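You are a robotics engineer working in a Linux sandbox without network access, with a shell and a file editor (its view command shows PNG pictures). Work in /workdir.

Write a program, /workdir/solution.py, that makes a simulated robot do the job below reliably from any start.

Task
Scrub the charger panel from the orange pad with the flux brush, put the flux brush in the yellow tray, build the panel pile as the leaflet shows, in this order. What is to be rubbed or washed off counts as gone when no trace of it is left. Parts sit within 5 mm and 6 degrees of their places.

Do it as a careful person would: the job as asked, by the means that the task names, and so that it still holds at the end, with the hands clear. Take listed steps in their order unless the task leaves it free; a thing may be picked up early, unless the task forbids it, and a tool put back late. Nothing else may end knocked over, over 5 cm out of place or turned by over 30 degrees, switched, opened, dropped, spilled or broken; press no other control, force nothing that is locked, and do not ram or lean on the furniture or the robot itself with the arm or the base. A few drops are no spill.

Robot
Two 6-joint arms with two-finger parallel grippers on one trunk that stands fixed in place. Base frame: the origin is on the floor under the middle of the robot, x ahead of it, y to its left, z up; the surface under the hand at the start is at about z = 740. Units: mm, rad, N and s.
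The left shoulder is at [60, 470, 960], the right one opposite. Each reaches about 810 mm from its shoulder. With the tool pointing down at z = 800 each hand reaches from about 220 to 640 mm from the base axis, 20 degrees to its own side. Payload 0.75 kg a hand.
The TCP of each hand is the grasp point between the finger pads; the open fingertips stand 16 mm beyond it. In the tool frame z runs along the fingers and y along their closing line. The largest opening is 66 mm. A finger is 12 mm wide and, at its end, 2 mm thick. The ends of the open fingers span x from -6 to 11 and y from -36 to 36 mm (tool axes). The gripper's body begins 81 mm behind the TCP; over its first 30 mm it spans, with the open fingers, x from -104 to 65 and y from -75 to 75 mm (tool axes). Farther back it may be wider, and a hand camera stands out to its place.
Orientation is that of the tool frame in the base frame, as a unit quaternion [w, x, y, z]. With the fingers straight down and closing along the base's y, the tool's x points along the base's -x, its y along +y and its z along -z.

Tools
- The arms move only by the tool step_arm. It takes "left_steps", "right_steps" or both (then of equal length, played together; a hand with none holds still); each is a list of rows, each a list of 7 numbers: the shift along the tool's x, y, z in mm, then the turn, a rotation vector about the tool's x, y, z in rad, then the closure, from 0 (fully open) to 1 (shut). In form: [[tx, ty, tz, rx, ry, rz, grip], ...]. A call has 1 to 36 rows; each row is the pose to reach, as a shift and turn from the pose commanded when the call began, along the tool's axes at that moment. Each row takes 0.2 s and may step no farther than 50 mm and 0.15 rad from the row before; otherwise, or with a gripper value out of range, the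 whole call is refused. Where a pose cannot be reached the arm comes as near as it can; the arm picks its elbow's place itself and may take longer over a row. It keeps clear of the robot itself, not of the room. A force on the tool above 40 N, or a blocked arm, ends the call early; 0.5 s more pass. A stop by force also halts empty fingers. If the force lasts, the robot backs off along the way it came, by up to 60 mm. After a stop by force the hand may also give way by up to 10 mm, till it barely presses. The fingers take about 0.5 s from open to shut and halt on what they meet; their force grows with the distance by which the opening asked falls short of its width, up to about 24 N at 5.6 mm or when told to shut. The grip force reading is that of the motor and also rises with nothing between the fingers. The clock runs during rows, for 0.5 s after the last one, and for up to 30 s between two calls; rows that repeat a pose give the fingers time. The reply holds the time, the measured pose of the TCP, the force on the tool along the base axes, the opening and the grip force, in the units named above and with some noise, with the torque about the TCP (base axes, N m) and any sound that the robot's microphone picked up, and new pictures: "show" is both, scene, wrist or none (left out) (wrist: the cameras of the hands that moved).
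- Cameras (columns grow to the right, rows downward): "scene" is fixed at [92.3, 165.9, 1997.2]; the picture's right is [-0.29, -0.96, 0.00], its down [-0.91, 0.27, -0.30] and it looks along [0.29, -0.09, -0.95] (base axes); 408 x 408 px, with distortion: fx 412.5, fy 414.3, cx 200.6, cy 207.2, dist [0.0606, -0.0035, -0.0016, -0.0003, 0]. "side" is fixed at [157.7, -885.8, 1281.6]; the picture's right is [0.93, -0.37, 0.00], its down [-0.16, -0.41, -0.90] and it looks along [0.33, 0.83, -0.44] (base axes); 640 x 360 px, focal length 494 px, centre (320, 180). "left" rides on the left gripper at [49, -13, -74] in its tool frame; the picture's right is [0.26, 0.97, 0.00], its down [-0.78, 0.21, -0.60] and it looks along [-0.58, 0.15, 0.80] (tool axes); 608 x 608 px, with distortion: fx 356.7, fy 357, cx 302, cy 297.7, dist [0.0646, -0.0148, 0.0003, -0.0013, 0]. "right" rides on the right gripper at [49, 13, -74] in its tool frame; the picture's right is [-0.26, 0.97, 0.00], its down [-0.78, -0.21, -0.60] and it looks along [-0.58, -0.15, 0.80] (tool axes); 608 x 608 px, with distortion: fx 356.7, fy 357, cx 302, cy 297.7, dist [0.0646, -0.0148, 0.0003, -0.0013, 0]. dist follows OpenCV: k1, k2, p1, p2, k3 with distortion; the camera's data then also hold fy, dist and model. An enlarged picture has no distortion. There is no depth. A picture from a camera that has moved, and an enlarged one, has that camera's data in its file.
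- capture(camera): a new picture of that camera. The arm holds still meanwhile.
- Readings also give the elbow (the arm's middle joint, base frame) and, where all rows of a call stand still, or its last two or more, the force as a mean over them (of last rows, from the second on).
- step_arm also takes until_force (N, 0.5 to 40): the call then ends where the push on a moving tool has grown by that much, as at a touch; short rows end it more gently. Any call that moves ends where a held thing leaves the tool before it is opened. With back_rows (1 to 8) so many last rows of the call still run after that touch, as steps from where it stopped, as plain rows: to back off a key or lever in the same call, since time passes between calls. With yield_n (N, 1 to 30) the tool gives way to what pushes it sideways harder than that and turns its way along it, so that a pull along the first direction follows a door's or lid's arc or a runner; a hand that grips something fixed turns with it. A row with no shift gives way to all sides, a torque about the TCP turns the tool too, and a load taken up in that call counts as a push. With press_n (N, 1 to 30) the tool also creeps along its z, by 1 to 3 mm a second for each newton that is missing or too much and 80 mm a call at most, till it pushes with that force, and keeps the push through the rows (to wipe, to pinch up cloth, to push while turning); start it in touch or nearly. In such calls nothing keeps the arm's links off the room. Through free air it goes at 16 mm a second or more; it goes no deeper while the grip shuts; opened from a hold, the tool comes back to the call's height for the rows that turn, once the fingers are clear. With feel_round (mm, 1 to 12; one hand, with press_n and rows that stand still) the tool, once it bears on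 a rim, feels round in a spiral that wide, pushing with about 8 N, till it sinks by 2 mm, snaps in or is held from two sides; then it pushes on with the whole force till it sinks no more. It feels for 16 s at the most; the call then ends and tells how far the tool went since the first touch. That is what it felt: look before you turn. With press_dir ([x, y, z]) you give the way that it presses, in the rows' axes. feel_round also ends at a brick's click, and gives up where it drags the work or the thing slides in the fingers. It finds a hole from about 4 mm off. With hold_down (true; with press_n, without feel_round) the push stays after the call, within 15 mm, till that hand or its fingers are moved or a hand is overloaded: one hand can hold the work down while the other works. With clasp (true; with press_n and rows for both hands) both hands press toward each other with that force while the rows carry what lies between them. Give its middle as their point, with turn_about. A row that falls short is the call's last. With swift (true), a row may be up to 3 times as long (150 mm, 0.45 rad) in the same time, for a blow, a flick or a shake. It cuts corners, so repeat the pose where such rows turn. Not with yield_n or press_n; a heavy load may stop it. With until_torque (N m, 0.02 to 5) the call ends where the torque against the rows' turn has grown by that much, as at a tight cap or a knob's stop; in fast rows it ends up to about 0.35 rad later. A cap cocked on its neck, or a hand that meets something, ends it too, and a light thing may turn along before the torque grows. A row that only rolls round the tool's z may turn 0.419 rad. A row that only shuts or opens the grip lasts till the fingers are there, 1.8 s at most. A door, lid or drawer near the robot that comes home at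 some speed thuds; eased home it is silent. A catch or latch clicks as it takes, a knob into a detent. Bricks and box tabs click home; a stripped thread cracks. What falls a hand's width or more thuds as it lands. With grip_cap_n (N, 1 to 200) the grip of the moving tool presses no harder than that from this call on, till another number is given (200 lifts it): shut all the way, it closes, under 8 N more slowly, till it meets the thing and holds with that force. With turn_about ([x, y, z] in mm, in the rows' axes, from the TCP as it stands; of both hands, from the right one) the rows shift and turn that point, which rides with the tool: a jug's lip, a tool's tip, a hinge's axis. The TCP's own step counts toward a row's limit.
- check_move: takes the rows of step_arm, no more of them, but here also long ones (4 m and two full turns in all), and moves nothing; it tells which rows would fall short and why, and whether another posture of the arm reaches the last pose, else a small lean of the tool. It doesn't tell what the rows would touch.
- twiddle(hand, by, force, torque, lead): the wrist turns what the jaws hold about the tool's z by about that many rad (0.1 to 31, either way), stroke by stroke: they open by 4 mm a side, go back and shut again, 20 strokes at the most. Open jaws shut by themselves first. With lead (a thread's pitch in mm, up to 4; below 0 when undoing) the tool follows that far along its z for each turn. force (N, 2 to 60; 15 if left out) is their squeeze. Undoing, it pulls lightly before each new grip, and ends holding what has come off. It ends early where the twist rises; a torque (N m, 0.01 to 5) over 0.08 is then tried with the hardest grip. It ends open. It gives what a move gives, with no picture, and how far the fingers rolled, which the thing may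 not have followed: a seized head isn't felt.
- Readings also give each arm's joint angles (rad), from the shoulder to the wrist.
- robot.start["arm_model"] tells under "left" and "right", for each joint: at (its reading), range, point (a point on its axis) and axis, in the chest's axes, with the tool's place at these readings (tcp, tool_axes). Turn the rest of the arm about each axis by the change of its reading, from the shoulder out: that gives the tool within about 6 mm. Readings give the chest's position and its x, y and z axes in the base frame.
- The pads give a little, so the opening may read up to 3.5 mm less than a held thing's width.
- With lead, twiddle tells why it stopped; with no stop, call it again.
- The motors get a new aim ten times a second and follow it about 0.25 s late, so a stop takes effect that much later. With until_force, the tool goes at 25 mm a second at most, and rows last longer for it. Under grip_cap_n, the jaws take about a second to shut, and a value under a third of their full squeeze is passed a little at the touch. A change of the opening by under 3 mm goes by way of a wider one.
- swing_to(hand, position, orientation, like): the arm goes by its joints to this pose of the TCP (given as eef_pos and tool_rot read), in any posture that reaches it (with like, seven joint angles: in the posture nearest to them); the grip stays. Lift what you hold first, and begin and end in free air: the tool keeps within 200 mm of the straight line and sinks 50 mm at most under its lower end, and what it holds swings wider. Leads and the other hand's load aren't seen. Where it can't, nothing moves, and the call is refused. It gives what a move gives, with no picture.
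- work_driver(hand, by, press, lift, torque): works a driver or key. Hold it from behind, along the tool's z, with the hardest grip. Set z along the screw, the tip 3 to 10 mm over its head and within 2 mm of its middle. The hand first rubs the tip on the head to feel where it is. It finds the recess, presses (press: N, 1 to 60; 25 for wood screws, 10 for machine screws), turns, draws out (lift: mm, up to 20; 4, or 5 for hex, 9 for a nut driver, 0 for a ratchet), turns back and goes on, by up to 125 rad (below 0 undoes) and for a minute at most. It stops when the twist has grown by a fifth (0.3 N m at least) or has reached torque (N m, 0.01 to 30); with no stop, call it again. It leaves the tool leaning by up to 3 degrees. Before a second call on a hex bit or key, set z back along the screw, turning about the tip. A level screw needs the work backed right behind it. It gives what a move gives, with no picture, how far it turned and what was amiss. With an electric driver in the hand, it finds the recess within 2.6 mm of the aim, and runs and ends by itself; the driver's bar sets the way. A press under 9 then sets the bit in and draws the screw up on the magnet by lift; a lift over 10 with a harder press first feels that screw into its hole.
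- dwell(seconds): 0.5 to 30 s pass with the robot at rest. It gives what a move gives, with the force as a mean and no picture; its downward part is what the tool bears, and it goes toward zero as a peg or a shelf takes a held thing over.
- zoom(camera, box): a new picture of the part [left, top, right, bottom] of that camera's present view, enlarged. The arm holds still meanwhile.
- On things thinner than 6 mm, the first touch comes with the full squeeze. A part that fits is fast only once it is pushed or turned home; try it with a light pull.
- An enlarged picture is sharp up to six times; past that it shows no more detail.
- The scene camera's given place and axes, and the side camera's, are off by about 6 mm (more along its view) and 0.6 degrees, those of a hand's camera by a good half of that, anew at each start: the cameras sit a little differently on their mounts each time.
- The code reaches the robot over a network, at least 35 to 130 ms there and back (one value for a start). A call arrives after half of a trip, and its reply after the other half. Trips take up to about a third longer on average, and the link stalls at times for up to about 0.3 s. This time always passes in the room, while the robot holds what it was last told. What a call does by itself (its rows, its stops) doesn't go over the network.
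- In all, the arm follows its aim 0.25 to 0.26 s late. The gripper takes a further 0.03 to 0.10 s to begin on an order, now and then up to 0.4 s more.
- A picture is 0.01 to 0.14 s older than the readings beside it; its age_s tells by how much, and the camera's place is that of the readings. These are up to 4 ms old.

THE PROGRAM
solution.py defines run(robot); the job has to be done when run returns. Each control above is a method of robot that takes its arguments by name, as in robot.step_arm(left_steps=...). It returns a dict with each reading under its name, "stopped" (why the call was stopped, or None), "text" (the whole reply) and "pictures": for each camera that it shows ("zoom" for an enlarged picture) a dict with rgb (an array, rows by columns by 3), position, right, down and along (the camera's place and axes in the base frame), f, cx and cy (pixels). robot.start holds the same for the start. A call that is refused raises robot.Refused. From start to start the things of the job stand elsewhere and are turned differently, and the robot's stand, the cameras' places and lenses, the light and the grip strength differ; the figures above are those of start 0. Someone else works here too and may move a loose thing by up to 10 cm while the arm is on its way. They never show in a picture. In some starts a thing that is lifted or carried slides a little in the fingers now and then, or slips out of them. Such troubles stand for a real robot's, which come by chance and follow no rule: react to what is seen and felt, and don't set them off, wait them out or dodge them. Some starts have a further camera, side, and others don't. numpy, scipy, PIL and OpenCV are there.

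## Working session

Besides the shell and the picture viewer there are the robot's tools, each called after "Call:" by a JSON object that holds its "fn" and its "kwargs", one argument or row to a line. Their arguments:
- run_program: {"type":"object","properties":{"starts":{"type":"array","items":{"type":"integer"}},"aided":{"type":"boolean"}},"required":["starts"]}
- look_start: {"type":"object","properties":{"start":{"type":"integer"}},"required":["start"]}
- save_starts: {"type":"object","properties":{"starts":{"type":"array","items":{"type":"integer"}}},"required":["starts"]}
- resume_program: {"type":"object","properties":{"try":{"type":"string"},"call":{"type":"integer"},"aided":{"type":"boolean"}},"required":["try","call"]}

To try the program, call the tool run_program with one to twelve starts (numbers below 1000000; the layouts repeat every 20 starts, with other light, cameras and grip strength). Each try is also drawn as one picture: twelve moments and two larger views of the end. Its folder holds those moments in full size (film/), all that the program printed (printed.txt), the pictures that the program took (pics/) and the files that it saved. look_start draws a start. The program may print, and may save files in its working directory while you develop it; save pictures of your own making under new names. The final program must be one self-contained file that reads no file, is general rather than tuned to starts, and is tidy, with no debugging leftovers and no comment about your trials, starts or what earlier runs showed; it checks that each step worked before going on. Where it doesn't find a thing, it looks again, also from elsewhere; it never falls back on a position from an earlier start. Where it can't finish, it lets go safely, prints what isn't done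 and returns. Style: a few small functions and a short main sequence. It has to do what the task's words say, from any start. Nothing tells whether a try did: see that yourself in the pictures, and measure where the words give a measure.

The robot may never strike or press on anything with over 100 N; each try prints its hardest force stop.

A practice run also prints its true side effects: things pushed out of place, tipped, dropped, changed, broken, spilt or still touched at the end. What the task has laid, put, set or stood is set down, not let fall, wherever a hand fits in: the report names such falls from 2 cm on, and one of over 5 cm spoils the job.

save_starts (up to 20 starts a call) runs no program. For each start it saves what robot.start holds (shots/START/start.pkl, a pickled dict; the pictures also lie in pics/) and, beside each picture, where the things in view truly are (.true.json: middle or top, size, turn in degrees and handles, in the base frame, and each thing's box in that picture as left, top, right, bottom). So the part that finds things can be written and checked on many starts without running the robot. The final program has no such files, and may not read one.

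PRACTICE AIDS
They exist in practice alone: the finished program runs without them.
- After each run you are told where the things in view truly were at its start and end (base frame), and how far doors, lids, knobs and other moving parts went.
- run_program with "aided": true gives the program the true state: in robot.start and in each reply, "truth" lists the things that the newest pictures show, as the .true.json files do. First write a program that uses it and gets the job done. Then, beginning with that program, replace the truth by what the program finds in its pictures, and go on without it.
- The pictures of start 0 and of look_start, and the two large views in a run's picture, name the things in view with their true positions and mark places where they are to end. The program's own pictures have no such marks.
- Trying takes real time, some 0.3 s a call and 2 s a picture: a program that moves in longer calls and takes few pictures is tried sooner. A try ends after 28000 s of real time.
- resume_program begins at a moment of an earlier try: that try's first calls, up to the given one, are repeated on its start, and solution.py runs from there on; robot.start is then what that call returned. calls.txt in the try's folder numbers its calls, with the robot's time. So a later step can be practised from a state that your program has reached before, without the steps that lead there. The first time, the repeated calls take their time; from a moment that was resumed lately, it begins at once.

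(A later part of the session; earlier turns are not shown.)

```bash
cd /workdir && cat src/a_* src/b_*
```

```text
import itertools
from dataclasses import dataclass, replace

import cv2
import numpy as np
from scipy.optimize import least_squares
from scipy.spatial.transform import Rotation

BENCH = 740.0
DEG = np.pi / 180
UP = np.array([0.0, 0.0, 1.0])


class Trouble(Exception):
    """A step did not work."""


# ---------------------------------------------------------------- poses

def rot(vector):
    return cv2.Rodrigues(np.asarray(vector, float))[0]


def pose(shift=(0, 0, 0), turn=(0, 0, 0)):
    T = np.eye(4)
    T[:3, :3], T[:3, 3] = rot(turn), shift
    return T


def flat(x, y, yaw, z=BENCH):
    return pose((x, y, z), (0, 0, yaw))


def axes(point, z, y):
    """The frame at a point with this z axis and a y axis as near to the given one as can be."""
    z = np.asarray(z, float) / np.linalg.norm(z)
    x = np.cross(y, z) / np.linalg.norm(np.cross(y, z))
    return np.vstack([np.c_[x, np.cross(z, x), z, point], [0, 0, 0, 1]])


def inv(T):
    return np.linalg.inv(T)


def twist(T):
    """Shift and rotation vector of a pose."""
    return np.r_[T[:3, 3], Rotation.from_matrix(T[:3, :3]).as_rotvec()]


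def apply(T, points):
    return np.asarray(points, float) @ T[:3, :3].T + T[:3, 3]


def yaw_of(T):
    return np.arctan2(T[1, 0], T[0, 0])


def raised(T, height):
    return pose((0, 0, height)) @ T


def distance(A, B):
    return np.linalg.norm(A[:3, 3] - B[:3, 3])


def spread(mm, degrees):
    return np.r_[np.broadcast_to(mm, 3), np.broadcast_to(degrees, 3) * DEG].astype(float)


# ---------------------------------------------------------------- what the things look like

TEAL, BLACK = (25, 100, 120), (34, 36, 42)
BOARD, PANEL, LAYER, FLOOR, TRAY, PAD = 1.6, 17.6, 18.2, 6.0, 4.0, 5.0
THICK = {'separator': 2.0, 'cover': 4.0}


@dataclass
class Model:
    parts: list        # coloured prisms, to draw it
    marks: list        # points that show well in a picture
    blocks: list       # boxes (low corner, high corner) to keep clear of
    back: tuple = ()   # further parts, and other marks, for a view of its underside


@dataclass(eq=False)
class Thing:
    kind: str
    T: np.ndarray
    doubted: np.ndarray = None     # its pose when a picture last seemed to show it gone

    @property
    def model(self):
        return MODELS[self.kind]

    def seen_from(self, C):
        """The parts to draw and the marks to look for."""
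        if self.model.back and (C - self.T)[:3, 3] @ self.T[:3, 2] < 0:
            return self.model.parts + self.model.back[0], self.model.back[1]
        return self.model.parts, self.model.marks

    def shell(self, gap=25):
        """Points all over the outside of the thing, in its own frame."""
        return np.array([point for low, high in self.model.blocks for point in itertools.product(
            *(np.linspace(a, b, 2 + int((b - a) / gap)) for a, b in zip(low, high)))])


def rect(x, y, length, width):
    return np.array([[-1, -1], [1, -1], [1, 1], [-1, 1]]) * [length / 2, width / 2] + [x, y]


def disc(x, y, radius):
    angles = np.arange(12) * np.pi / 6
    return np.c_[np.cos(angles), np.sin(angles)] * radius + [x, y]


def level(outline, z):
    return np.c_[outline, np.full(len(outline), z)]


def grid(xs, ys, z):
    return np.dstack(np.meshgrid(xs, ys, z, indexing='ij'))


def prism(outline, low, high, top, side=None, bottom=None, lean=(0, 0)):
    corners = np.r_[level(outline, low), level(np.add(outline, lean), high)]
    return corners, top, side or top, bottom or side or top


def rim(outline, z, gap):
    """Evenly spaced points round an outline."""
    return [point for a, b in zip(level(outline, z), np.roll(level(outline, z), -1, 0))
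            for point in np.linspace(a, b, max(1, round(np.linalg.norm(b - a) / gap)), endpoint=False)]


def panel_back(x):
    """The chips on the solder side of one board."""
    large = [(-7.2, 22.3, 6.2, 4.4), (11.8, 20.4, 4.6, 4.6), (5.4, -30, 4.4, 3.4)]
    small = [(-11, 32), (-7.5, 32), (-4, 32), (-14, 28), (-14, 25), (1, 28), (7.5, 26), (15, 27), (1.5, 21), (0, 16), (-13.5, 14), (-10, 13),
             (-6.5, 12), (-3, 13), (7, 14), (10.5, 13), (14, 14), (12, 9), (-11.5, 7.5), (-7, 6), (-2, 7.5), (-3, 3), (-4, -9), (2.5, -9), (6, -10),
             (9, -14), (-10, -12), (-10, -15.5), (-10, -18.5), (-10, -22), (-14.5, -14), (-14.5, -20), (-4.5, -19), (0, -23), (-5, -25), (-11, -31)]
    chips = [rect(*chip) + [x, 0] for chip in large + [(*at, 2, 2) for at in small]]
    return [prism(chip, -0.4, -0.2, (50, 62, 70)) for chip in chips], [(x + dx, y, -0.4) for dx, y, *_ in large + small[1::8]]


def panel_model():
    dark, slot = (45, 48, 52), (15, 50, 60)
    parts = [prism(rect(0, 0, 160, 86), 0, BOARD, (170, 170, 138), (110, 110, 85), (45, 185, 200))]
    marks = rim(rect(0, 0, 160, 86), BOARD / 2, 27)
    back = [], list(marks)
    for x in (-60, -20, 20, 60):
        parts += [prism(rect(x + 3, -8, 14, 20), BOARD, 5, dark),
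                  prism(rect(x + 3, -8, 18.4, 16), 3, 15, (75, 88, 55)),
                  prism(rect(x + 3, -8, 16, 14), 15, 15.5, dark),
                  prism(rect(x + 3, -8, 10.8, 10.6), 15.5, 16.4, (200, 215, 130)),
                  prism(rect(x - 14.5, -7, 4.6, 6.5), BOARD, 5, dark),
                  prism(rect(x, 15.5, 9.4, 6.6), BOARD, 5, dark)]
        marks += [(x + 3 + dx, -8 + dy, 16.4) for dx in (-5.4, 5.4) for dy in (-5.3, 5.3)]
        marks += [(x - 14.5, -7, 5), (x, 15.5, 5), (x + 15.5, 1, 10), (x + 15.5, -7.5, 10), (x - 1.5, -28.5, 10)]
        for dx, y, radius, height, sleeve in ((-10, -31.1, 4.9, 14.6, (35, 105, 95)), (2, 27, 4.9, 17.1, (62, 62, 82)),
                                              (12.9, 21, 4.9, 17.1, (62, 62, 82)), (-10, 16, 2.5, 9.6, (62, 70, 85))):
            parts += [prism(disc(x + dx, y, radius), BOARD, height - 0.1, sleeve),
                      prism(disc(x + dx, y, radius * 0.7), height - 0.1, height, (175, 190, 212))]
            marks.append((x + dx, y, height))
        parts += [prism(rect(x + dx, y, 2.8, 5.8), 4, 10, (35, 85, 170)) for dx, y in ((15.5, 1), (15.5, -7.5), (-1.5, -28.5))]
        cuts, ends = [rect(x - 10.8, 35, 8, 2.8)], [(x + 20, y) for y in (-35, -11, 37) if x < 60]
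        if ends:
            cuts += [rect(x + 20, -23, 2, 24), [(x + 19.7, -5), (x + 20.3, -5), (x + 21.5, 37), (x + 18.5, 37)]]
        parts += [prism(cut, BOARD, BOARD + 0.1, slot) for cut in cuts]
        marks += [(*end, BOARD) for end in ends]
        chips, spots = panel_back(x)
        back = back[0] + chips + [prism(cut, -0.1, 0, slot) for cut in cuts], back[1] + spots + [(*end, 0) for end in ends]
    return Model(parts, marks, [((-80, -43, 0), (80, 43, PANEL))], back)


def carrier_model():
    parts = [prism(rect(0, 0, 216, 202), 0, FLOOR, (48, 48, 55), BLACK),
             prism(rect(0, -96, 62, 4.5), FLOOR, FLOOR + 0.1, (150, 150, 155))]
    marks, blocks = rim(rect(0, 0, 216, 202), FLOOR / 2, 18), [((-108, -101, 0), (108, 101, FLOOR))]
    for sx, sy in itertools.product((-1, 1), repeat=2):
        for wing, flare in ((rect(92.5 * sx, 96.5 * sy, 25, 3), (0, 4 * sy)), (rect(103.5 * sx, 85.5 * sy, 3, 25), (4 * sx, 0))):
            parts += [prism(wing, z, z + 16, BLACK) for z in (FLOOR, 20, 36, 52)] + [prism(wing, 68, 76, BLACK, lean=flare)]
            both = np.r_[wing, wing + flare]
            blocks.append(((*both.min(0), 0), (*both.max(0), 76)))
    return Model(parts, marks, blocks)


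def brush_model():
    spine = np.array([(-91, 24.5), (-5, 6), (17, -9), (26, -11.7), (92, -11.7)])
    half = np.array([[0, 6.2], [0, 6.6], [0, 6], [0, 5], [0, 5]])
    parts = [prism(rect(57, -24, 61, 15.5), -4, 4, (40, 42, 46))]
    for share, top, colour in ((1, 2, (26, 32, 38)), (0.6, 6, (58, 64, 72))):
        low, high = spine - half * share, spine + half * share
        parts += [prism([low[i], low[i + 1], high[i + 1], high[i]], top - 4, top, colour) for i in range(4)]
    bristles = [(26.3, -21), (26.3, -32), (87.5, -32), (87.5, -21), (92, -16)]
    marks = rim(np.r_[(spine - half)[:3], bristles, (spine + half)[::-1]], 0, 10)
    return Model(parts, marks, [((-91, 8, -7), (-45, 31, 7)), ((-45, -16, -7), (26, 20, 7)), ((26, -31.5, -7), (92, -7, 7))])


def tray_model():
    walls = [rect(s * 50, 0, 4, 236) for s in (-1, 1)] + [rect(0, s * 117.5, 101, 4) for s in (-1, 1)]
    parts = [prism(rect(0, 0, 100, 235), 0, TRAY, (185, 165, 25))] + [prism(w, 0, 20, (200, 180, 40), (150, 130, 20)) for w in walls]
    return Model(parts, rim(rect(0, 0, 105, 240), 20, 25), [((*w.min(0), 0), (*w.max(0), 20)) for w in walls] + [((-50, -117, 0), (50, 117, 1))])


def holder_model():
    prongs = [rect(x + dx, y, 3, 22) for x in (-40, 0, 40) for dx in (-4, 4) for y in (-66, 66)]
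    parts = [prism(rect(0, 0, 104, 180), 0, 5, (80, 90, 108))] + [prism(p, 5, 45, (70, 82, 95)) for p in prongs]
    return Model(parts, rim(rect(0, 0, 104, 180), 5, 30), [((-52, -90, 0), (52, 90, 45))])


def slab_model(length, width, low, high, face, edge, gap=22):
    outline = rect(0, 0, length, width)
    return Model([prism(outline, low, high, face, edge, face)], rim(outline, (low + high) / 2, gap),
                 [((-length / 2, -width / 2, low), (length / 2, width / 2, high))])


MODELS = {'panel': panel_model(), 'carrier': carrier_model(), 'brush': brush_model(), 'tray': tray_model(),
          'holder': holder_model(), 'pad': slab_model(190, 100, 0, PAD, (160, 80, 42), (120, 60, 30)),
          'separator': slab_model(200, 186, -1, 1, (150, 170, 192), (185, 200, 220)),
          'cover': slab_model(200, 186, -2, 2, (110, 98, 75), (150, 135, 110)),
          'leaflet': slab_model(420, 297, -3, 0, (175, 185, 195), (175, 185, 195), 40)}
ON_ITS_SIDE = pose((0, 0, 7))
PARTS_DOWN = pose((0, 0, PANEL), (np.pi, 0, 0))
RESTING = {'panel': [np.eye(4), PARTS_DOWN], 'brush': [ON_ITS_SIDE, ON_ITS_SIDE @ pose(turn=(np.pi, 0, 0))],
           'separator': [pose((0, 0, 1))], 'cover': [pose((0, 0, 2))]}
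LEANING = pose((0, 67.5, 132), (63 * DEG, 0, 0))
RACK = [('holder', np.eye(4))] + [(kind, axes((x + 93 * tilt, 0, 98), (1, 0, -tilt), (0, 0, 1))) for kind, x, tilt in
                                  (('separator', 40, 0.033), ('separator', 0, 0.033), ('cover', -40, 0.0))]
```

```bash
cd /workdir && cat src/c_* src/d_*
```

```text
# ---------------------------------------------------------------- seeing

@dataclass
class View:
    """A picture without distortion, its camera matrix and the camera's pose."""
    rgb: np.ndarray
    K: np.ndarray
    C: np.ndarray
    hidden: np.ndarray = None

    @classmethod
    def of(cls, picture, C, blockers=()):
        """Blockers are balls (x, y, z, radius) that stand in the way."""
        K = np.array([[picture['f'], 0, picture['cx']], [0, picture.get('fy', picture['f']), picture['cy']], [0, 0, 1]], float)
        rgb = np.asarray(picture['rgb'], np.uint8)
        maps = cv2.initUndistortRectifyMap(K, np.array(picture.get('dist', [0] * 5), float), None, K, rgb.shape[1::-1], cv2.CV_32FC2)
        view = cls(cv2.remap(rgb, maps[0], None, cv2.INTER_CUBIC), K, C)
        view.hidden = cv2.remap(np.zeros(rgb.shape[:2], np.uint8), maps[0], None, cv2.INTER_NEAREST, borderValue=1)
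        for ball in blockers:
            depth = (ball[:3] - C[:3, 3]) @ C[:3, 2]
            if depth > ball[3] + 5:
                cv2.circle(view.hidden, view.pixels(ball[:3]).astype(int).tolist(), int(ball[3] * K[0, 0] / depth), 1, -1)
        return view

    def pixels(self, points):
        local = (np.asarray(points) - self.C[:3, 3]) @ self.C[:3, :3]
        return local[..., :2] / np.maximum(local[..., 2:], 1) * self.K[[0, 1], [0, 1]] + self.K[:2, 2]

    def colours(self, points):
        """The picture's colours at a grid of points."""
        return np.float32(cv2.remap(self.rgb, np.float32(self.pixels(points)), None, cv2.INTER_LINEAR))

    def turned(self, C, K, size):
        """What a camera in the same place sees that is turned to C and has the matrix K."""
        H = K @ C[:3, :3].T @ self.C[:3, :3] @ inv(self.K)
        blur = max(0.01, 0.4 * self.K[0, 0] / K[0, 0])
        rgb = cv2.warpPerspective(cv2.GaussianBlur(self.rgb, (0, 0), blur), H, size, borderValue=TEAL)
        return View(rgb, K, C, cv2.warpPerspective(self.hidden, H, size, flags=cv2.INTER_NEAREST, borderValue=1))

    def reduced(self, points, fineness=1.9):
        """The picture made so small that the nearer ones of these points have about so many pixels to the mm."""
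        scale = np.clip(self.K[0, 0] / np.percentile(np.linalg.norm(points - self.C[:3, 3], axis=1), 25) / fineness, 1, 2.2)
        size = tuple(int(length / scale) for length in self.rgb.shape[1::-1])
        return self.turned(self.C, self.K / [[scale], [scale], [1]], size) if scale > 1.1 else self

    def facing(self, point, reach, step, along=None):
        """A square view round a point, `reach` mm to each side, `step` mm to the pixel."""
        C = axes(self.C[:3, 3], point - self.C[:3, 3] if along is None else along, self.C[:3, 1] if along is None else (0, -1, 0))
        local, size = apply(inv(C), point), int(2 * reach / step)
        f = local[2] / step
        K = np.array([[f, 0, size / 2 - local[0] / step], [0, f, size / 2 - local[1] / step], [0, 0, 1]])
        return self.turned(C, K, (size, size))


def draw(view, things, fine=3):
    """The things as this camera would see them on the bench, and which of them each pixel shows (from 1)."""
    height, width = view.rgb.shape[:2]
    image, jobs = np.full((height * fine, width * fine, 4), (*TEAL, 0), np.uint8), []
    for number, thing in enumerate(things, 1):
        for corners, *colours in thing.seen_from(view.C)[0]:
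            points = apply(thing.T, corners)
            offsets = points - view.C[:3, 3]
            if (offsets @ view.C[:3, 2]).min() > 5:
                jobs.append((round(thing.T[2, 3] + np.sign(thing.T[2, 2]) * corners[:, 2].mean(), 1), -np.linalg.norm(offsets.mean(0)), number, points, colours))
    for _, _, number, points, (top, side, bottom) in sorted(jobs, key=lambda job: job[:2]):
        corners = np.round(((view.pixels(points) + 0.5) * fine - 0.5) * 16).astype(np.int32)
        low, high = np.split(corners, 2)
        cv2.fillConvexPoly(image, cv2.convexHull(corners), (*side, number), shift=4)
        if cv2.contourArea(high, True) < 0:
            cv2.fillConvexPoly(image, high, (*top, number), shift=4)
        if cv2.contourArea(low, True) > 0:
            cv2.fillConvexPoly(image, low, (*bottom, number), shift=4)
    rgb = cv2.resize(image[..., :3], (width, height), interpolation=cv2.INTER_AREA)
    return cv2.GaussianBlur(rgb, (0, 0), 0.7), image[fine // 2::fine, fine // 2::fine, 3]


def moved(things, D):
    return [replace(thing, T=D @ thing.T) for thing in things]


def likeness(view, things, margin=3):
    """How well a drawing of the things fits the picture at each shift; the middle of the map is no shift."""
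    drawn, owner = draw(view, things, 2)
    mask = cv2.dilate((owner > 0).astype(np.uint8), np.ones((2 * margin + 1,) * 2))
    x, y, w, h = cv2.boundingRect(mask)
    if min(w, h) < 4:
        return np.zeros(owner.shape, np.float32)
    real = np.where(view.hidden[..., None] > 0, np.uint8(TEAL), view.rgb)
    rows, columns = owner.shape
    real = cv2.copyMakeBorder(real, *[max(rows, columns) // 2 + 1] * 4, cv2.BORDER_CONSTANT, value=TEAL)
    real = real[y + 1:y + h + rows, x + 1:x + w + columns].astype(np.float32)
    weight = mask[y:y + h, x:x + w].astype(np.float32)
    patch = drawn[y:y + h, x:x + w].astype(np.float32)
    patch = (patch - patch[weight > 0].mean(0)) * weight[..., None]
    sums = [cv2.matchTemplate(np.ascontiguousarray(layer), weight, cv2.TM_CCORR) for layer in (*cv2.split(real), (real ** 2).sum(2))]
    variance = sums[3] - sum(s ** 2 for s in sums[:3]) / weight.sum()
    energy = (patch ** 2).sum()
    return cv2.matchTemplate(real, patch, cv2.TM_CCORR) / np.sqrt(energy * np.maximum(variance, 0.2 * energy))


def search(view, things, centre, reach, turns, step, along=None):
    """Rough matches, best first, as (score, motion): the things turn about the line of sight and shift across it."""
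    size = max(np.linalg.norm(apply(t.T, t.shell()) - centre, axis=1).max() for t in things)
    small = view.facing(centre, reach + size, step, along)
    hub, found = pose(centre) @ pose(turn=twist(small.C)[3:]), []
    for turn in turns:
        spin = hub @ pose(turn=(0, 0, turn)) @ inv(hub)
        scores = likeness(small, moved(things, spin))
        for row, column in np.argwhere((scores > 0.25) & (scores == cv2.dilate(scores, np.ones((9, 9))))):
            shift = (np.array([column, row]) - len(scores) // 2) * step
            if np.abs(shift).max() <= reach:
                found.append((float(scores[row, column]), pose(hub[:3, :2] @ shift) @ spin))
    return sorted(found, key=lambda item: -item[0])


def detail(rgb):
    """A picture's sharp changes of colour and brightness, without its soft shadows."""
    logs = np.log(np.float32(rgb) + 50)
    logs -= 0.7 * logs.mean(2, keepdims=True)
    return cv2.GaussianBlur(logs, (0, 0), 1.0) - cv2.GaussianBlur(logs, (0, 0), 3.8)


def match_patch(real, patch, reach):
    """Where a patch lies in a piece of picture, and a matrix that drops the direction in which it can't tell."""
    scores = cv2.matchTemplate(real, patch, cv2.TM_CCOEFF_NORMED)
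    away = (np.mgrid[-reach:reach + 1, -reach:reach + 1] ** 2).sum(0) / reach ** 2
    row, column = np.unravel_index(np.argmax((scores - 0.03 * away)[1:-1, 1:-1]), (2 * reach - 1,) * 2)
    s = scores[row:row + 3, column:column + 3]
    if s[1, 1] < 0.45:
        return None
    mixed = (s[2, 2] + s[0, 0] - s[0, 2] - s[2, 0]) / 4
    bend = -np.array([[s[1, 2] + s[1, 0] - 2 * s[1, 1], mixed], [mixed, s[2, 1] + s[0, 1] - 2 * s[1, 1]]])
    finer = np.clip(np.linalg.pinv(bend, 0.1) @ [s[1, 2] - s[1, 0], s[2, 1] - s[0, 1]] / 2, -1, 1)
    slopes = np.reshape(np.gradient(patch.astype(float), axis=(1, 0)), (2, -1))
    strength, directions = np.linalg.eigh(slopes @ slopes.T)
    return finer + [column + 1 - reach, row + 1 - reach], (directions * np.sqrt(np.clip(strength / strength[1] * 1.15 - 0.15, 0, 1))).T


def match(view, things, others, reach, half=9):
    """The marks found in the picture, as (thing's index, mark, pixel, weight), and how many were in sight.
    What lies loose in the carrier doesn't tell where the carrier is."""
    drawn, owner = draw(view, things + others)
    pad, found, visible = half + reach, [], 0
    real, drawn = cv2.copyMakeBorder(detail(view.rgb), *[pad] * 4, cv2.BORDER_CONSTANT), detail(drawn)
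    for index, thing in enumerate(things[:1] if things[0].kind == 'carrier' else things):
        marks = thing.seen_from(view.C)[1]
        for mark, pixel in zip(marks, view.pixels(apply(thing.T, marks))):
            x, y = np.round(pixel).astype(int)
            if not (half <= x < drawn.shape[1] - half and half <= y < drawn.shape[0] - half):
                continue
            window = np.s_[y - half:y + half + 1, x - half:x + half + 1]
            if view.hidden[window].any() or drawn[window].std() < 0.003 or index + 1 not in owner[y - 2:y + 3, x - 2:x + 3]:
                continue
            visible += 1
            hit = match_patch(real[y:y + 2 * pad + 1, x:x + 2 * pad + 1], drawn[window], reach)
            if hit:
                found.append((index, mark, pixel + hit[0], hit[1]))
    return [np.array(column) for column in zip(*found)], visible


def misses(view, poses, matches):
    index, marks, pixels, weights = matches
    T = np.array(poses)[index]
    points = np.einsum('nij,nj->ni', T[:, :3, :3], marks) + T[:, :3, 3]
    return np.einsum('nij,nj->ni', weights, view.pixels(points) - pixels)


@dataclass
class Fit:
    D: np.ndarray            # the motion that takes the things to where they are seen
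    matches: list = None
    good: int = 0
    visible: int = 0

    def holds(self, least=10, share=0.6):
        return self.good >= max(least, share * self.visible)


def fit(view, things, frame, sigma, others=(), start=np.eye(4), reaches=(10, 4, 3)):
    """Move the things together till their drawing fits the picture; sigma is their freedom along the frame's axes."""
    def motion(x):
        return frame @ pose(x[:3], x[3:]) @ back

    def errors(x):
        D = motion(x)
        return misses(view, [D @ thing.T for thing in things], matches)

    back = inv(frame)
    x = twist(back @ start @ frame)
    for reach in reaches:
        matches, visible = match(view, moved(things, motion(x)), list(others), reach)
        if not matches:
            return Fit(motion(x), visible=visible)
        for slack in (reach, reach / 2, 2, 1, 1):
            trust = 2 / np.sqrt(1 + (errors(x) ** 2).sum(1, keepdims=True) / slack ** 2)
            at, *beside = [np.r_[(errors(y) * trust).ravel(), y / sigma] for y in x + np.eye(7, 6, -1) * 1e-5]
            x = x - np.linalg.lstsq((beside - at).T / 1e-5, at, rcond=None)[0]
    good = np.linalg.norm(errors(x), axis=1) < 2.8
    return Fit(motion(x), [column[good] for column in matches], int(good.sum()), visible)


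# ---------------------------------------------------------------- the arms

SIDE = {'left': 1.0, 'right': -1.0}
UPPER_ARM, CRANK, FOREARM, HAND = 305.85, 0.19595, 300.0, 199.7
LOW = np.array([-2.0, -1.5, 0.50, -2.9, 0.22, -2.9])
HIGH = np.array([2.2, 1.19, 2.8, 2.9, 2.08, 2.9])
SLACK = np.array([0.1, 0.025, 0.15, 0.1, 0.1, 0.1])
PARKED = np.array([1.85, -0.8, 2.25, 0.0, 1.6, 0.6])
FRICTION = np.array([2.0, 13.0, 6.0, 3.5, 4.0, 3.0]) / 1000
LEVER = np.array([550.0, 550.0, 400.0, 200.0, 200.0, 100.0])
WIDE = 66.0


def turns(axis, angles):
    """A stack of rotations about the y (1) or z (2) axis."""
    R = np.tile(np.eye(3), (len(angles), 1, 1))
    i, j = (axis + 1) % 3, (axis + 2) % 3
    R[:, i, i] = R[:, j, j] = np.cos(angles)
    R[:, j, i], R[:, i, j] = np.sin(angles), -np.sin(angles)
    return R


def links(hand, q):
    """Shoulder, elbows, wrists and tool poses for a stack of joint vectors."""
    q = np.atleast_2d(q) * [-SIDE[hand], 1, 1, -SIDE[hand], 1, -SIDE[hand]]
    shoulder, waist = np.array([60, 470 * SIDE[hand], 960]), turns(2, q[:, 0])
    elbow = shoulder + UPPER_ARM * (waist @ turns(1, q[:, 1] + CRANK))[:, :, 2]
    forearm = waist @ turns(1, q[:, 1] + q[:, 2])
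    wrist, T = elbow + FOREARM * forearm[:, :, 2], np.tile(np.eye(4), (len(q), 1, 1))
    T[:, :3, :3] = forearm @ turns(2, q[:, 3]) @ turns(1, q[:, 4]) @ turns(2, q[:, 5])
    T[:, :3, 3] = wrist + HAND * T[:, :3, 2]
    return shoulder, elbow, wrist, T


def forward(hand, q):
    return links(hand, q)[3][0]


def inverse(hand, T, slack=0.0):
    """The joints that put the tool at T, or None."""
    way = T[:3, 3] - HAND * T[:3, 2] - [60, 470 * SIDE[hand], 960]
    length, heading, sign = np.linalg.norm(way), np.arctan2(way[1], way[0]), -SIDE[hand]
    bend = np.arccos(np.clip((length ** 2 - UPPER_ARM ** 2 - FOREARM ** 2) / (2 * UPPER_ARM * FOREARM), -1, 1))
    lift = np.arccos(way[2] / length) - np.arctan2(FOREARM * np.sin(bend), UPPER_ARM + FOREARM * np.cos(bend))
    M = (rot((0, 0, heading)) @ rot((0, lift + bend, 0))).T @ T[:3, :3]
    q = np.array([sign * heading, lift - CRANK, bend + CRANK, sign * np.arctan2(M[1, 2], M[0, 2]),
                  np.arccos(np.clip(M[2, 2], -1, 1)), sign * np.arctan2(M[2, 1], -M[2, 0])])
    return q if np.all(q > LOW - slack) and np.all(q < HIGH + slack) else None


def outreach(q):
    """How far the wrist is out from the shoulder's axis."""
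    return UPPER_ARM * np.sin(q[1] + CRANK) + FOREARM * np.sin(q[1] + q[2])


def sag(q):
    """How far each joint hangs behind its command under the arm's weight."""
    return np.array([0, 3.2e-5 * outreach(q), 0.0075, 0, 0, 0])


def finger_balls(opening):
    return np.array([(x + sx * wide, sy * (opening / 2 + out), z, radius) for sx in (-1, 1) for sy in (-1, 1)
                     for x, wide, out, z, radius in ((2.5, 3, 1, 13, 3), (2, 5, 2, 7, 3.5), (2, 7, 3.5, 0, 4), (2, 9, 5.5, -9, 5),
                                                     (1, 11, 8, -19, 6), (1, 14, 10, -30, 8), (0, 16, 12, -44, 10), (0, 14, 14, -62, 12))])


def body_balls(hand):
    rail = [(x, y, z, 8) for x in (-14, 14) for y in np.linspace(-69, 69, 9) for z in (-87, -101)]
    lens = [(55, -14.5 * SIDE[hand], -86, 12), (35, -12 * SIDE[hand], -92, 8), (26, 25, -104, 7), (26, -25, -104, 7)]
    return np.array(rail + lens + [(-98, 0, -122, 25), (-72, 0, -130, 24), (-45, 0, -130, 18), (-10, 0, -123, 32), (0, 0, -160, 36)])


def gaps(balls, blocks):
    """For each set of balls, the least gap to any of the blocks (inverse poses, half sizes)."""
    back, half = blocks
    local = np.abs(np.einsum('bij,npj->npbi', back[:, :3, :3], balls[..., :3], optimize=True) + back[:, :3, 3]) - half
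    outside = np.linalg.norm(np.maximum(local, 0), axis=-1) + np.minimum(local.max(-1), 0)
    return (outside.min(-1) - balls[..., 3]).min(-1)


def between(A, B, mm=8.0, rad=0.04):
    """Poses on the straight way from A to B, without A."""
    turn = twist(inv(A) @ B)[3:]
    count = int(max(distance(A, B) / mm, np.linalg.norm(turn) / rad)) + 1
    return [pose((B[:3, 3] - A[:3, 3]) * k) @ A @ pose(turn=turn * k) for k in np.arange(1, count + 1) / count]


def joint_line(a, b, mm=25.0):
    return np.linspace(a, b, 2 + int(np.abs(b - a) @ LEVER / mm))


class Arm:
    def __init__(self, cell, hand):
        self.cell, self.hand = cell, hand
        self.errors = np.zeros(12)           # offsets of the six joints and of the camera on its mount
        self.mount = inv(self.read_pose()) @ camera_pose(cell.robot.start['pictures'][hand])
        self.sent = self.read_joints()
        self.bias, self.band = np.zeros(6), FRICTION.copy()
        self.heading = np.zeros(6)
        self.opening, self.width = WIDE, 0.0
        self.held = self.hold = self.in_hand = self.came_from = None

    def reading(self, name):
        return self.cell.reply[f'{self.hand}_{name}']

    def read_pose(self):
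        return pose(self.reading('eef_pos'), Rotation.from_quat(np.roll(self.reading('tool_rot'), -1)).as_rotvec())

    def read_joints(self):
        return np.delete(np.array(self.reading('joint angles'), float), 2)

    @property
    def q(self):
        return self.read_joints() + self.errors[:6]

    @property
    def tool(self):
        return forward(self.hand, self.q)

    def camera(self, joints, errors):
        return forward(self.hand, joints + errors[:6]) @ self.mount @ pose(errors[6:9], errors[9:])

    def balls(self, q, opening=None, load=None, skip=0):
        """The arm as balls (x, y, z, radius) for a stack of joint vectors, without the first `skip` rings of the fingers."""
        fingers = finger_balls(self.opening if opening is None else opening).reshape(4, -1, 4)[:, skip:].reshape(-1, 4)
        local = np.vstack([fingers, body_balls(self.hand)] + ([] if load is None else [level(load, 1.0)]))
        shoulder, elbow, wrist, T = links(self.hand, q)
        points = [np.einsum('nij,pj->npi', T[:, :3, :3], local[:, :3]) + T[:, None, :3, 3]]
        points += [(a + (b - a) * k)[:, None] for a, b in ((wrist, elbow), (elbow, shoulder)) for k in np.arange(6) / 6]
        radii = np.r_[local[:, 3], [36] * 6, [45] * 6]
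        return np.dstack([np.hstack(points), np.tile(radii, (len(T), 1))])

    def boxes(self):
        """The arm as it stands, as boxes (frame, low corner, high corner)."""
        shoulder, elbow, wrist, T = (np.squeeze(part) for part in links(self.hand, self.q))
        rings = finger_balls(self.opening).reshape(4, -1, 4).swapaxes(0, 1).reshape(-1, 4)
        parts = np.split(rings, [16, 24]) + np.split(body_balls(self.hand), [36, 38, 43])
        limbs = [(axes(a, b - a, np.cross(wrist - elbow, elbow - shoulder)), (-r, -r, -r), (r, r, np.linalg.norm(b - a) + r))
                 for a, b, r in ((wrist, elbow, 36), (elbow, shoulder, 45))]
        return limbs + [(T, (part[:, :3] - part[:, 3:]).min(0), (part[:, :3] + part[:, 3:]).max(0)) for part in parts]

    def clearance(self, q, blocks, **how):
        """The least gap to the blocks, of the hand to its own arm and of the wrist to the shoulder's axis, for a stack of joint vectors."""
        balls = self.balls(q, **how)
        hand, own = balls[:, :-14, None], balls[:, None, -10:]
        inner = (np.linalg.norm(hand[..., :3] - own[..., :3], axis=-1) - hand[..., 3] - own[..., 3]).min((1, 2))
        return np.min([gaps(balls, blocks), inner + 15, outreach(np.atleast_2d(q).T) - 65], axis=0)

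    def load(self):
        return None if self.held is None else apply(self.in_hand, self.held.shell())

    def send(self, commands, openings):
        """Play joint commands as rows."""
        poses = links(self.hand, commands)[3]
        while len(poses):
            back, rows = inv(forward(self.hand, self.sent)), []
            while len(rows) < min(36, len(poses)) and (not rows or np.linalg.norm(rows[-1][3:6]) < 2.2):
                rows.append([*map(float, twist(back @ poses[len(rows)])), float(1 - openings[len(rows)] / WIDE)])
            stopped = self.cell.call('step_arm', **{f'{self.hand}_steps': rows})['stopped']
            count = len(rows)
            self.sent, self.opening = commands[count - 1], openings[count - 1]
            if stopped or np.abs(self.read_joints() - self.sent).max() > 0.13:
                self.take_over()
                raise Trouble(f'the {self.hand} arm stopped: {stopped or "it fell short"}')
            poses, commands, openings = poses[count:], commands[count:], openings[count:]

    def take_over(self):
        """Command the place where the arm stands, so that later rows start from a known pose."""
        self.sent, self.heading = self.read_joints() - sag(self.q), np.zeros(6)
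        T = forward(self.hand, self.sent)
        self.cell.call('swing_to', hand=self.hand, position=T[:3, 3].tolist(), like=np.insert(self.sent, 2, 0).tolist(),
                       orientation=np.roll(Rotation.from_matrix(T[:3, :3]).as_quat(), 1).tolist())

    def follow(self, path, openings=None, pace=1.0, dead=0.25):
        """Go through joint vectors; each joint's command leads by its sag and its friction."""
        openings = np.broadcast_to(self.opening if openings is None else openings, len(path))
        commands, grips, turned = [self.sent], [self.opening], self.q
        for q, opening in zip(path, openings):
            going = np.abs(q - turned) * LEVER > dead
            self.heading = np.where(going, np.sign(q - turned), self.heading)
            turned = np.where(going, q, turned)
            commands.append(q - self.errors[:6] - sag(q) + self.bias + self.heading * self.band)
            grips.append(opening)
        commands, poses = np.array(commands), links(self.hand, commands)[3]
        rows = [max(distance(a, b) / 42, np.linalg.norm(twist(inv(a) @ b)[3:]) / 0.115, np.abs(p - q).max() / 0.2, abs(wider) / 40) / pace + 1e-6
                for a, b, p, q, wider in zip(poses, poses[1:], commands, commands[1:], np.diff(grips))]
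        clock = np.r_[0, np.cumsum(rows)]
        ticks = np.linspace(0, clock[-1], int(clock[-1]) + 2)[1:]
        ticks = np.r_[ticks, ticks[-1]]
        self.send(np.array([np.interp(ticks, clock, column) for column in commands.T]).T, np.interp(ticks, clock, grips))

    def learn(self):
        """Note how far the command leads each joint that has just come to rest in free air."""
        seen = self.sent - self.read_joints() + sag(self.q)
        news = np.clip(seen - self.bias - self.heading * self.band, -0.012, 0.012) * np.abs(self.heading)
        self.bias = np.clip(self.bias + 0.55 * news, -0.02, 0.02)
        self.band = np.clip(self.band + 0.15 * news * self.heading, FRICTION / 2, FRICTION * 2)

    def settle(self, q, within=1.0, tries=5):
        for _ in range(tries):
            self.learn()
            off = twist(inv(self.tool) @ forward(self.hand, q))
            if np.linalg.norm(off[:3]) < within and np.linalg.norm(off[3:]) < within * 0.006:
                break
            still = np.abs(q - self.q) * LEVER < 0.4 * within
            self.heading[still] = 0
            self.follow([np.where(still, self.q, q)], dead=0.01)

    def glide(self, *poses, openings=None, pace=0.5, within=None):
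        """Move the tool on straight lines; with `within`, correct it till it is that many mm from the last pose."""
        legs = [between(A, B) for A, B in zip((self.tool,) + poses, poses)]
        path = [inverse(self.hand, T, SLACK) for leg in legs for T in leg]
        if any(q is None for q in path) or np.abs(np.diff([self.q] + path, axis=0)).max() > 1:
            raise Trouble(f'the {self.hand} arm cannot reach')
        if openings is not None:
            openings = np.interp(np.arange(len(path)) + 1, np.cumsum([0] + [len(leg) for leg in legs]), [self.opening, *openings])
        self.follow(path, openings, pace)
        if within:
            self.settle(path[-1], within)

    def grip(self, opening):
        self.send(np.array([self.sent] * 2), [opening] * 2)
        return self.reading('grip_width')

    def route(self, goal, margin=22):
        """Joint vectors on a free way to the goal, by way of as few random postures as it takes."""
        blocks, load, start = self.cell.blocks(self, [self.held], PANEL), self.load(), self.q
        ends = np.minimum(self.clearance([start, goal], blocks, load=load) - 2, margin)

        def free(a, b):
            path = joint_line(a, b)
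            need = np.minimum(margin, np.minimum(*[gap + np.abs(path - end) @ LEVER / 25 for gap, end in zip(ends, (start, goal))]))
            return all(np.all(self.clearance(path[k::4], blocks, load=load) > need[k::4]) for k in range(min(4, len(path))))

        trees, rng = ([[start]], [[goal]]), np.random.default_rng(0)
        ways = [[start, goal]] if free(start, goal) else []
        for attempt in range(600):
            if ways and (len(ways[0]) == 2 or attempt > 25):
                break
            via = start + (goal - start) * rng.choice([0, 1, rng.random()]) + [0, -0.2, 0, 0, 0, 0]
            via = np.clip(via + rng.normal(size=6) * [0.4, 0.4, 0.4, 0.6, 0.5, 0.8] * min(1.5, 0.3 + attempt / 60), LOW, HIGH)
            if self.clearance(via, blocks, load=load)[0] < margin:
                continue
            nearest = [[tree[0]] + sorted(tree[1:], key=lambda way: np.abs(way[-1] - via) @ LEVER)[:2] for tree in trees]
            grown = [next((way + [via] for way in near if free(way[-1], via)), None) for near in nearest]
            if all(grown):
                ways.append(grown[0] + grown[1][-2::-1])
            for tree, way in zip(trees, grown):
                tree += [way] if way else []
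        if not ways:
            raise Trouble(f'no free way for the {self.hand} arm')
        way = min(ways, key=lambda way: (np.abs(np.diff(way, axis=0)) @ LEVER).sum())
        return np.vstack([joint_line(a, b, 15)[1:] for a, b in zip(way, way[1:])])

    def travel(self, goal, within=None, opening=None):
        """Go to a pose or a joint vector round whatever is in the way."""
        goal = goal if goal.ndim == 1 else inverse(self.hand, goal, SLACK)
        if goal is None:
            raise Trouble(f'the {self.hand} arm cannot reach')
        self.follow(self.route(goal), opening)
        if within:
            self.settle(goal, within)

    def park(self):
        if np.abs(self.q - PARKED).max() > 0.15:
            self.travel(PARKED)


def camera_pose(picture):
    return axes(picture['position'], picture['along'], picture['down'])
```

```bash
cd /workdir && cat src/e_*
```

```text
# ---------------------------------------------------------------- the workplace

ROBOT = [((-260, -620, 760), (170, 620, 835)), ((-230, -40, 0), (-130, 40, 2000))]
ON_BENCH = spread((30, 30, 0.01), (0.01, 0.01, 15))
ANYHOW = spread((30, 30, 10), (3, 3, 15))
ALL_ROUND = np.arange(0, 360, 10) * DEG
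LAYOUT = [('carrier', [('carrier', np.eye(4))], 1), ('tray', [('tray', np.eye(4))], 1),
          ('pad', [('pad', np.eye(4)), ('panel', raised(PARTS_DOWN, PAD))], 1),
          ('panel', [('panel', np.eye(4))], 5), ('brush', [('brush', ON_ITS_SIDE)], 1)]


def place(group, T):
    return [Thing(kind, T @ local) for kind, local in group]


def shift(things, D):
    for thing in things:
        thing.T = D @ thing.T


def neighbours(known, things):
    return [other for other in known if other not in things and distance(other.T, things[0].T) < 260 and other.kind != 'leaflet']


def upright(thing):
    """A frame at the thing whose z axis points up."""
    return pose(thing.T[:3, 3])


class Cell:
    """The robot and what is known of the things round it."""

    def __init__(self, robot):
        self.robot, self.reply = robot, robot.start
        self.scene = robot.start['pictures']['scene']
        self.scene_error = np.zeros(6)
        self.things, self.pile, self.furniture, self.area, self.calibrated = [], [], [], None, False
        self.arms = [Arm(self, 'left'), Arm(self, 'right')]

    def call(self, name, **arguments):
        try:
            reply = getattr(self.robot, name)(**arguments)
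        except self.robot.Refused as refusal:
            raise Trouble(f'{name} was refused: {refusal}')
        if 'left_eef_pos' in reply:
            self.reply = reply
        for arm in self.arms:
            if arm.held:
                arm.held.T = arm.tool @ arm.in_hand
        return reply

    def all(self, *kinds):
        return [thing for thing in self.things if thing.kind in kinds]

    def one(self, kind):
        return self.all(kind)[0]

    def but(self, things):
        return [thing for thing in self.things if thing not in things]

    def other(self, arm):
        return self.arms[arm is self.arms[0]]

    def busy_arm(self):
        return next((arm for arm in self.arms if arm.held), None)

    def blocks(self, arm=None, without=(), floor=0.0):
        """Everything that this arm must keep clear of, as inverse poses and half sizes of boxes."""
        boxes = [(np.eye(4), *box) for box in [((0, -2000, 0), (2000, 2000, BENCH + floor))] + ROBOT + self.furniture]
        boxes += [(thing.T, *box) for thing in self.but(without) for box in thing.model.blocks]
        boxes += self.other(arm).boxes() if arm else []
        return (np.array([inv(T @ pose(np.add(low, high) / 2)) for T, low, high in boxes]),
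                np.array([np.subtract(high, low) / 2 for _, low, high in boxes]))

    def scene_camera(self, error):
        return camera_pose(self.scene) @ pose(error[:3], error[3:])

    def scene_view(self, points):
        """An enlarged picture of these points from the scene camera."""
        C = self.scene_camera(self.scene_error)
        pixels, size = View.of(self.scene, C).pixels(points), len(self.scene['rgb'])
        half = np.clip(np.ptp(pixels, axis=0).max() / 2 + 8, size / 12, size / 2)
        middle = np.clip((pixels.min(0) + pixels.max(0)) / 2, half, size - half)
        box = [int(round(v)) for v in (*(middle - half), *(middle + half))]
        blockers = np.vstack([arm.balls(arm.q)[0] + [0, 0, 0, 4] for arm in self.arms])
        return View.of(self.call('zoom', camera='scene', box=box)['pictures']['zoom'], C, blockers)

    def close_up(self, things, margin=15):
        points = np.vstack([apply(thing.T, thing.shell()) for thing in things])
        return self.scene_view(np.vstack([points + [dx, dy, 0] for dx in (-margin, margin) for dy in (-margin, margin)]))

    def overview(self):
        return self.scene_view([(x, y, BENCH) for x in (200, 760) for y in (-560, 620)])

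    def hand_view(self, arm, thing=None):
        """A picture of the hand's camera, at a size that suits the thing to be looked at."""
        picture = self.call('capture', camera=arm.hand)['pictures'][arm.hand]
        blockers = finger_balls(arm.reading('grip_width')) + [0, 0, 0, 1.5]
        if arm.held and arm.held is not thing:
            blockers = np.vstack([blockers, level(apply(arm.in_hand, arm.held.shell(12)), 6)])
        view = View.of(picture, arm.camera(arm.read_joints(), arm.errors), np.c_[apply(arm.tool, blockers[:, :3]), blockers[:, 3]])
        return view.reduced(apply(thing.T, thing.model.marks)) if thing else view


def candidates(view, group, centre, reach, yaws=ALL_ROUND):
    """Where on the bench the group may stand, as (score, things)."""
    T = flat(*centre, 0)
    return [(score, place(group, D @ T)) for score, D in search(view, place(group, T), T[:3, 3], reach, -np.asarray(yaws), 4.0, -UP)]


def facing_right(view, things, choices):
    """Of the turns that look much alike, the one that fits best."""
    def agreement(things):
        drawn, owner = draw(view, things)
        mask = cv2.dilate((owner > 0).astype(np.uint8), np.ones((5, 5))) > view.hidden
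        a, b = detail(drawn)[mask], detail(view.rgb)[mask]
        return (a * b).sum() / np.sqrt((a * a).sum() * (b * b).sum() + 1e-9)

    hub, tried = upright(things[0]), []
    for turn in choices:
        spun = moved(things, hub @ pose(turn=(0, 0, turn)) @ inv(hub))
        found = fit(view, spun, hub, ON_BENCH, reaches=(6, 3))
        tried.append((agreement(moved(spun, found.D)), moved(spun, found.D)))
    return max(tried, key=lambda item: item[0])[1]


def label_side(view, T):
    """The carrier's pose, turned so that its label lies at -y."""
    strip = grid(np.arange(-28, 29), (-97, -96, -95), FLOOR)
    return max((T, T @ pose(turn=(0, 0, np.pi))), key=lambda T: view.colours(apply(T, strip)).min(-1).mean())


def confirm(cell, things, sigma, others):
    """Look closely at things that were found roughly; returns the picture if they are there, and corrects their poses."""
    view, first = cell.close_up(things), things[0]
    shift(things, fit(view, things, upright(first), sigma, others, reaches=(16, 8, 4)).D)
    if first.kind == 'carrier':
        shift(things, label_side(view, facing_right(view, things, (0, np.pi / 2))[0].T) @ inv(first.T))
    for thing in things:
        if thing.kind == 'panel' and first.kind != 'carrier':
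            thing.T = facing_right(view, [thing], (0, np.pi))[0].T
    found = fit(view, things, upright(first), sigma, others, reaches=(4, 3))
    shift(things, found.D)
    DEBUG(view, first, replace(found, D=np.eye(4)), cell)
    return view if found.holds(6, 0.2 if first.kind == 'leaflet' else 0.5) else None


def discover(cell, guesses, known, sigma=ON_BENCH, patience=4):
    """Look closely at the best guesses that are none of the known things; yields those that hold, with their pictures."""
    tried = []
    for _, things in sorted(guesses, key=lambda guess: -guess[0]):
        first = things[0]
        if first.T[0, 3] < 180 or any(other.kind == first.kind and np.linalg.norm((first.T - other.T)[:2, 3]) < 50 for other in known + tried):
            continue
        tried += [replace(first), first]
        view = confirm(cell, things, sigma, neighbours(known, things))
        if view:
            yield things, view
        elif not (patience := patience - 1):
            return


def find_furniture(cell):
    """Box in the shelf beside the bench's left end (its post, its board and its inside), and the wall cabinet."""
    x, y = np.mean([thing.T[0, 3] for thing in cell.all('panel', 'carrier')]), cell.one('holder').T[1, 3]
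    strip = grid(np.arange(x - 190, x + 380, 4), np.arange(y + 53, y + 130), BENCH)
    colours = cell.scene_view(strip.reshape(-1, 3)).colours(strip)
    end = y + 55 + np.sqrt(np.linalg.norm(colours[:, 4:] - colours[:, :-4], axis=-1).clip(0, 40)).mean(0).argmax()
    SAY('bench end', end, end - y)
    cell.furniture = [((x - 15, end + 30, 0), (x + 60, 2000, 2000)), ((x, end + 30, 0), (2000, 2000, 990)),
                      ((x, end + 65, 0), (2000, 2000, 2000)), ((x + 290, -2000, 1050), (2000, 2000, 2000))]


def survey(cell):
    """Find all the things, and from them the furniture."""
    sights, cell.things = [], []
    for name, group, count in LAYOUT + [('rack', RACK, 1), ('leaflet', [('leaflet', LEANING)], 1)]:
        middle = np.mean([thing.T[:2, 3] for thing in cell.all('panel', 'carrier')] or [(480, 0)], axis=0)
        centre, reach, yaws = {'rack': (middle + [0, 370], 180, np.arange(-130, -49, 5) * DEG),
                               'leaflet': (middle + [200, -60], 200, np.arange(-110, -69, 5) * DEG)}.get(name, ((480, 0), 560, ALL_ROUND))
        for attempt in range(3):
            overview = cell.overview() if attempt or not sights else overview
            found = list(itertools.islice(discover(cell, candidates(overview, group, centre, reach, yaws), cell.things), count))
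            cell.things += [thing for things, _ in found for thing in things]
            sights, count = sights + found, count - len(found)
            if not count:
                break
        else:
            raise Trouble(f'no {name} was found')
    find_furniture(cell)
    cell.area = cv2.convexHull(np.float32(np.vstack([apply(t.T, t.shell())[:, :2] for t in cell.but(cell.all('leaflet'))])))
    return sights


def open_groups(cell):
    """The things that can be seen from above, in groups that move as one."""
    rack = cell.one('holder')
    standing = [sheet for sheet in cell.all(*THICK) if sheet not in cell.pile and distance(sheet.T, rack.T) < 120]
    groups = [[cell.one('carrier')] + cell.pile, [rack] + standing]
    return groups + [[thing] for thing in cell.but(sum(groups, []) + cell.all('leaflet') + [arm.held for arm in cell.arms])]


def track(cell, view, things, sigma, reaches):
    """Fit things where they were; a panel's four boards are alike, so it may fit better one board further along."""
    T, others = things[0].T, neighbours(cell.things, things)
    found = fit(view, things, upright(things[0]), sigma, others, reaches=reaches)
    for step in (40, -40) if things[0].kind == 'panel' and not found.holds(share=0.9) else ():
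        other = fit(view, things, upright(things[0]), sigma, others, T @ pose((step, 0, 0)) @ inv(T), reaches)
        found = other if other.holds(found.good + 4, found.good / max(found.visible, 1) + 0.1) else found
    DEBUG(view, things[0], found, cell)
    return found


def travelled(thing, D):
    """How far this motion takes any part of the thing sideways."""
    return np.linalg.norm((apply(D @ thing.T, thing.shell()) - apply(thing.T, thing.shell()))[:, :2], axis=1).max()


def follow_up(cell, things, view=None):
    """Correct the poses of things that are about where they were; tells whether they are."""
    found = track(cell, view or cell.close_up(things), things, ON_BENCH, (14, 6, 3))
    there = found.holds(6, 0.8 if things[0].kind == 'panel' else 0.6)
    if there:
        shift(things, found.D)
    return there


def ground(cell, T):
    """How high above the bench a thing comes to lie here."""
    def over(kind, half):
        return np.all(np.abs(apply(inv(cell.one(kind).T), T[:3, 3])[:2]) < half)

    if over('carrier', 100):
        return max([FLOOR] + [sheet.T[2, 3] - BENCH + 1 for sheet in cell.pile if sheet.kind in THICK])
    return PAD * (over('pad', (95, 50)) or over('tray', (50, 117)))


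def find_again(cell, things):
    """Search for things that were moved or have fallen: first near their last place, then all over the bench."""
    first, yaw = things[0], yaw_of(things[0].T)
    known = cell.but(things + cell.pile[:len(cell.pile) // 3 * 3])
    for centre, reach, yaws, sigma in ((first.T[:2, 3], 130, yaw + np.arange(-30, 31, 5) * DEG, ON_BENCH),
                                       ((480, 0), 560, ALL_ROUND, ON_BENCH), ((480, 0), 560, ALL_ROUND, ANYHOW)):
        overview = cell.overview()
        if first.kind in RESTING:
            guesses = [guess for way in RESTING[first.kind] for height in {0, PAD, ground(cell, cell.one('carrier').T)}
                       for guess in candidates(overview, [(first.kind, raised(way, height))], centre, reach, yaws)
                       if ground(cell, guess[1][0].T) == height]
        else:
            foot = inv(flat(*first.T[:2, 3], yaw))
            guesses = candidates(overview, [(thing.kind, foot @ thing.T) for thing in things], centre, reach, yaws)
        for found, _ in discover(cell, guesses, known, sigma):
            return shift(things, found[0].T @ inv(first.T))
    print(f'The {first.kind} was not found again.')


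def refresh(cell):
    """Look at everything anew."""
    lost = [things for things in open_groups(cell) if not follow_up(cell, things)]
    for things in sorted(lost, key=lambda things: things[0].kind in RESTING):
        find_again(cell, things)


def stow(arm):
    """Draw the arm straight back and up from wherever it starts, then turn it out of the picture."""
    folded = np.r_[arm.q[0], PARKED[1:3], arm.q[3], PARKED[4], arm.q[5]]
    high = np.r_[folded[0], -0.55, 1.75, folded[3], 1.9, folded[5]]
    way = [arm.q, high, np.r_[PARKED[0], high[1:3], 0, high[4], PARKED[5]], PARKED]
    arm.follow(np.vstack([joint_line(a, b, 15)[1:] for a, b in zip(way, way[1:])]))
    arm.take_over()


def viewpoints(cell, arm, count):
    """Postures, as unlike each other as can be, from which the hand's camera sees a panel."""
    rng, blocks, options = np.random.default_rng(0), cell.blocks(arm), []
    panels = [panel for panel in cell.all('panel') if panel.T[2, 2] > 0]
    for _ in range(1500):
        panel = panels[rng.integers(len(panels))]
        C = axes((0, 0, 0), (*rng.uniform(-0.7, 0.7, 2), -1), (0, 1, 0)) @ pose(turn=(0, 0, rng.uniform(-np.pi, np.pi)))
        q = inverse(arm.hand, pose(panel.T[:3, 3] - C[:3, 2] * rng.uniform(200, 260)) @ C @ inv(arm.mount))
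        if q is not None and np.abs(q[[3, 5]]).max() < 2 and q[2] > 0.8 and arm.clearance(q, blocks)[0] > 55:
            options.append(q)
    if len(options) < count:
        raise Trouble(f'the {arm.hand} hand has no view of a panel')
    chosen = [min(options, key=lambda q: np.abs(q[3:] - [0, 1.3, 0.5]).sum())]
    while len(chosen) < count:
        chosen.append(max(options, key=lambda q: min(np.linalg.norm((q - c) * [2, 2, 1, 1, 1.5, 0.5]) for c in chosen)))
    return chosen[:1] + sorted(chosen[1:], key=lambda q: q[5])


def adjust(cell, panels, sightings):
    """Fit the errors of both arms and of all cameras, and the panels' places, to every sighting."""
    def unpack(x):
        return x[:6], (x[6:18], x[18:30]), [panel.T @ flat(*v, 0) for panel, v in zip(panels, x[30:].reshape(-1, 3))]

    def residuals(x):
        scene, errors, poses = unpack(x)
        out = [x / sigma]
        for arm, joints, view, matches in sightings:
            C = arm.camera(joints, errors[cell.arms.index(arm)]) if arm else cell.scene_camera(scene)
            out.append(misses(replace(view, C=C), poses, matches).ravel())
        return np.concatenate(out)

    per_arm = np.r_[np.array([0.7, 0.7, 0.7, 3, 3, 3]) * DEG, spread(2.5, 0.3)]
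    sigma = np.r_[spread((5, 5, 10), 0.5), per_arm, per_arm, np.tile([100, 100, 1], len(panels))]
    start = np.r_[cell.scene_error, cell.arms[0].errors, cell.arms[1].errors, np.zeros(3 * len(panels))]
    solved = least_squares(residuals, start, x_scale='jac', loss='soft_l1', max_nfev=10)
    before = cell.scene_camera(cell.scene_error)
    cell.scene_error, errors, poses = unpack(solved.x)
    for arm, found in zip(cell.arms, errors):
        arm.errors = found
    for thing in cell.but(panels):
        seen = cell.scene_camera(cell.scene_error) @ inv(before) @ thing.T
        eye, height = cell.scene_camera(cell.scene_error)[:3, 3], thing.T[2, 3]
        point = eye + (seen[:3, 3] - eye) * (height - eye[2]) / (seen[2, 3] - eye[2])
        thing.T = pose(point - thing.T[:3, 3]) @ thing.T
    for panel, T in zip(panels, poses):
        panel.T = T


def calibrate(cell, sights):
    """Let each hand look at the panels from several sides, to learn where it truly is."""
    panels = [panel for panel in cell.all('panel') if panel.T[2, 2] > 0]
    sightings = []
    for things, view in sights:
        if things[0] in panels:
            matches = fit(view, things, upright(things[0]), spread(20, 2), reaches=(4, 3)).matches
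            sightings.append((None, None, view, [matches[0] + panels.index(things[0])] + matches[1:]))
    for arm in cell.arms:
        seen = 0
        for q in viewpoints(cell, arm, 5):
            arm.travel(q)
            view = cell.hand_view(arm)
            centre = view.C[:3, 3] + view.C[:3, 2] * 230
            near = [panel for panel in panels if np.linalg.norm(panel.T[:3, 3] - centre) < 230]
            fits = [fit(view, panels, view.C, spread(15, 5), start=D, reaches=(12, 6, 3)) for _, D in
                    search(view, near, centre, 25 if seen else 60, np.array([0] if seen else [-4, 0, 4]) * DEG, 2.5)[:1 if seen else 3]]
            best = max(fits, key=lambda found: found.good, default=None)
            if best and best.holds(20):
                sightings.append((arm, arm.read_joints(), view, best.matches))
                adjust(cell, panels, sightings)
                seen += 1
        arm.park()
        if seen < 3:
            raise Trouble(f'the {arm.hand} hand could not be calibrated')
    find_furniture(cell)
    cell.calibrated = True
```

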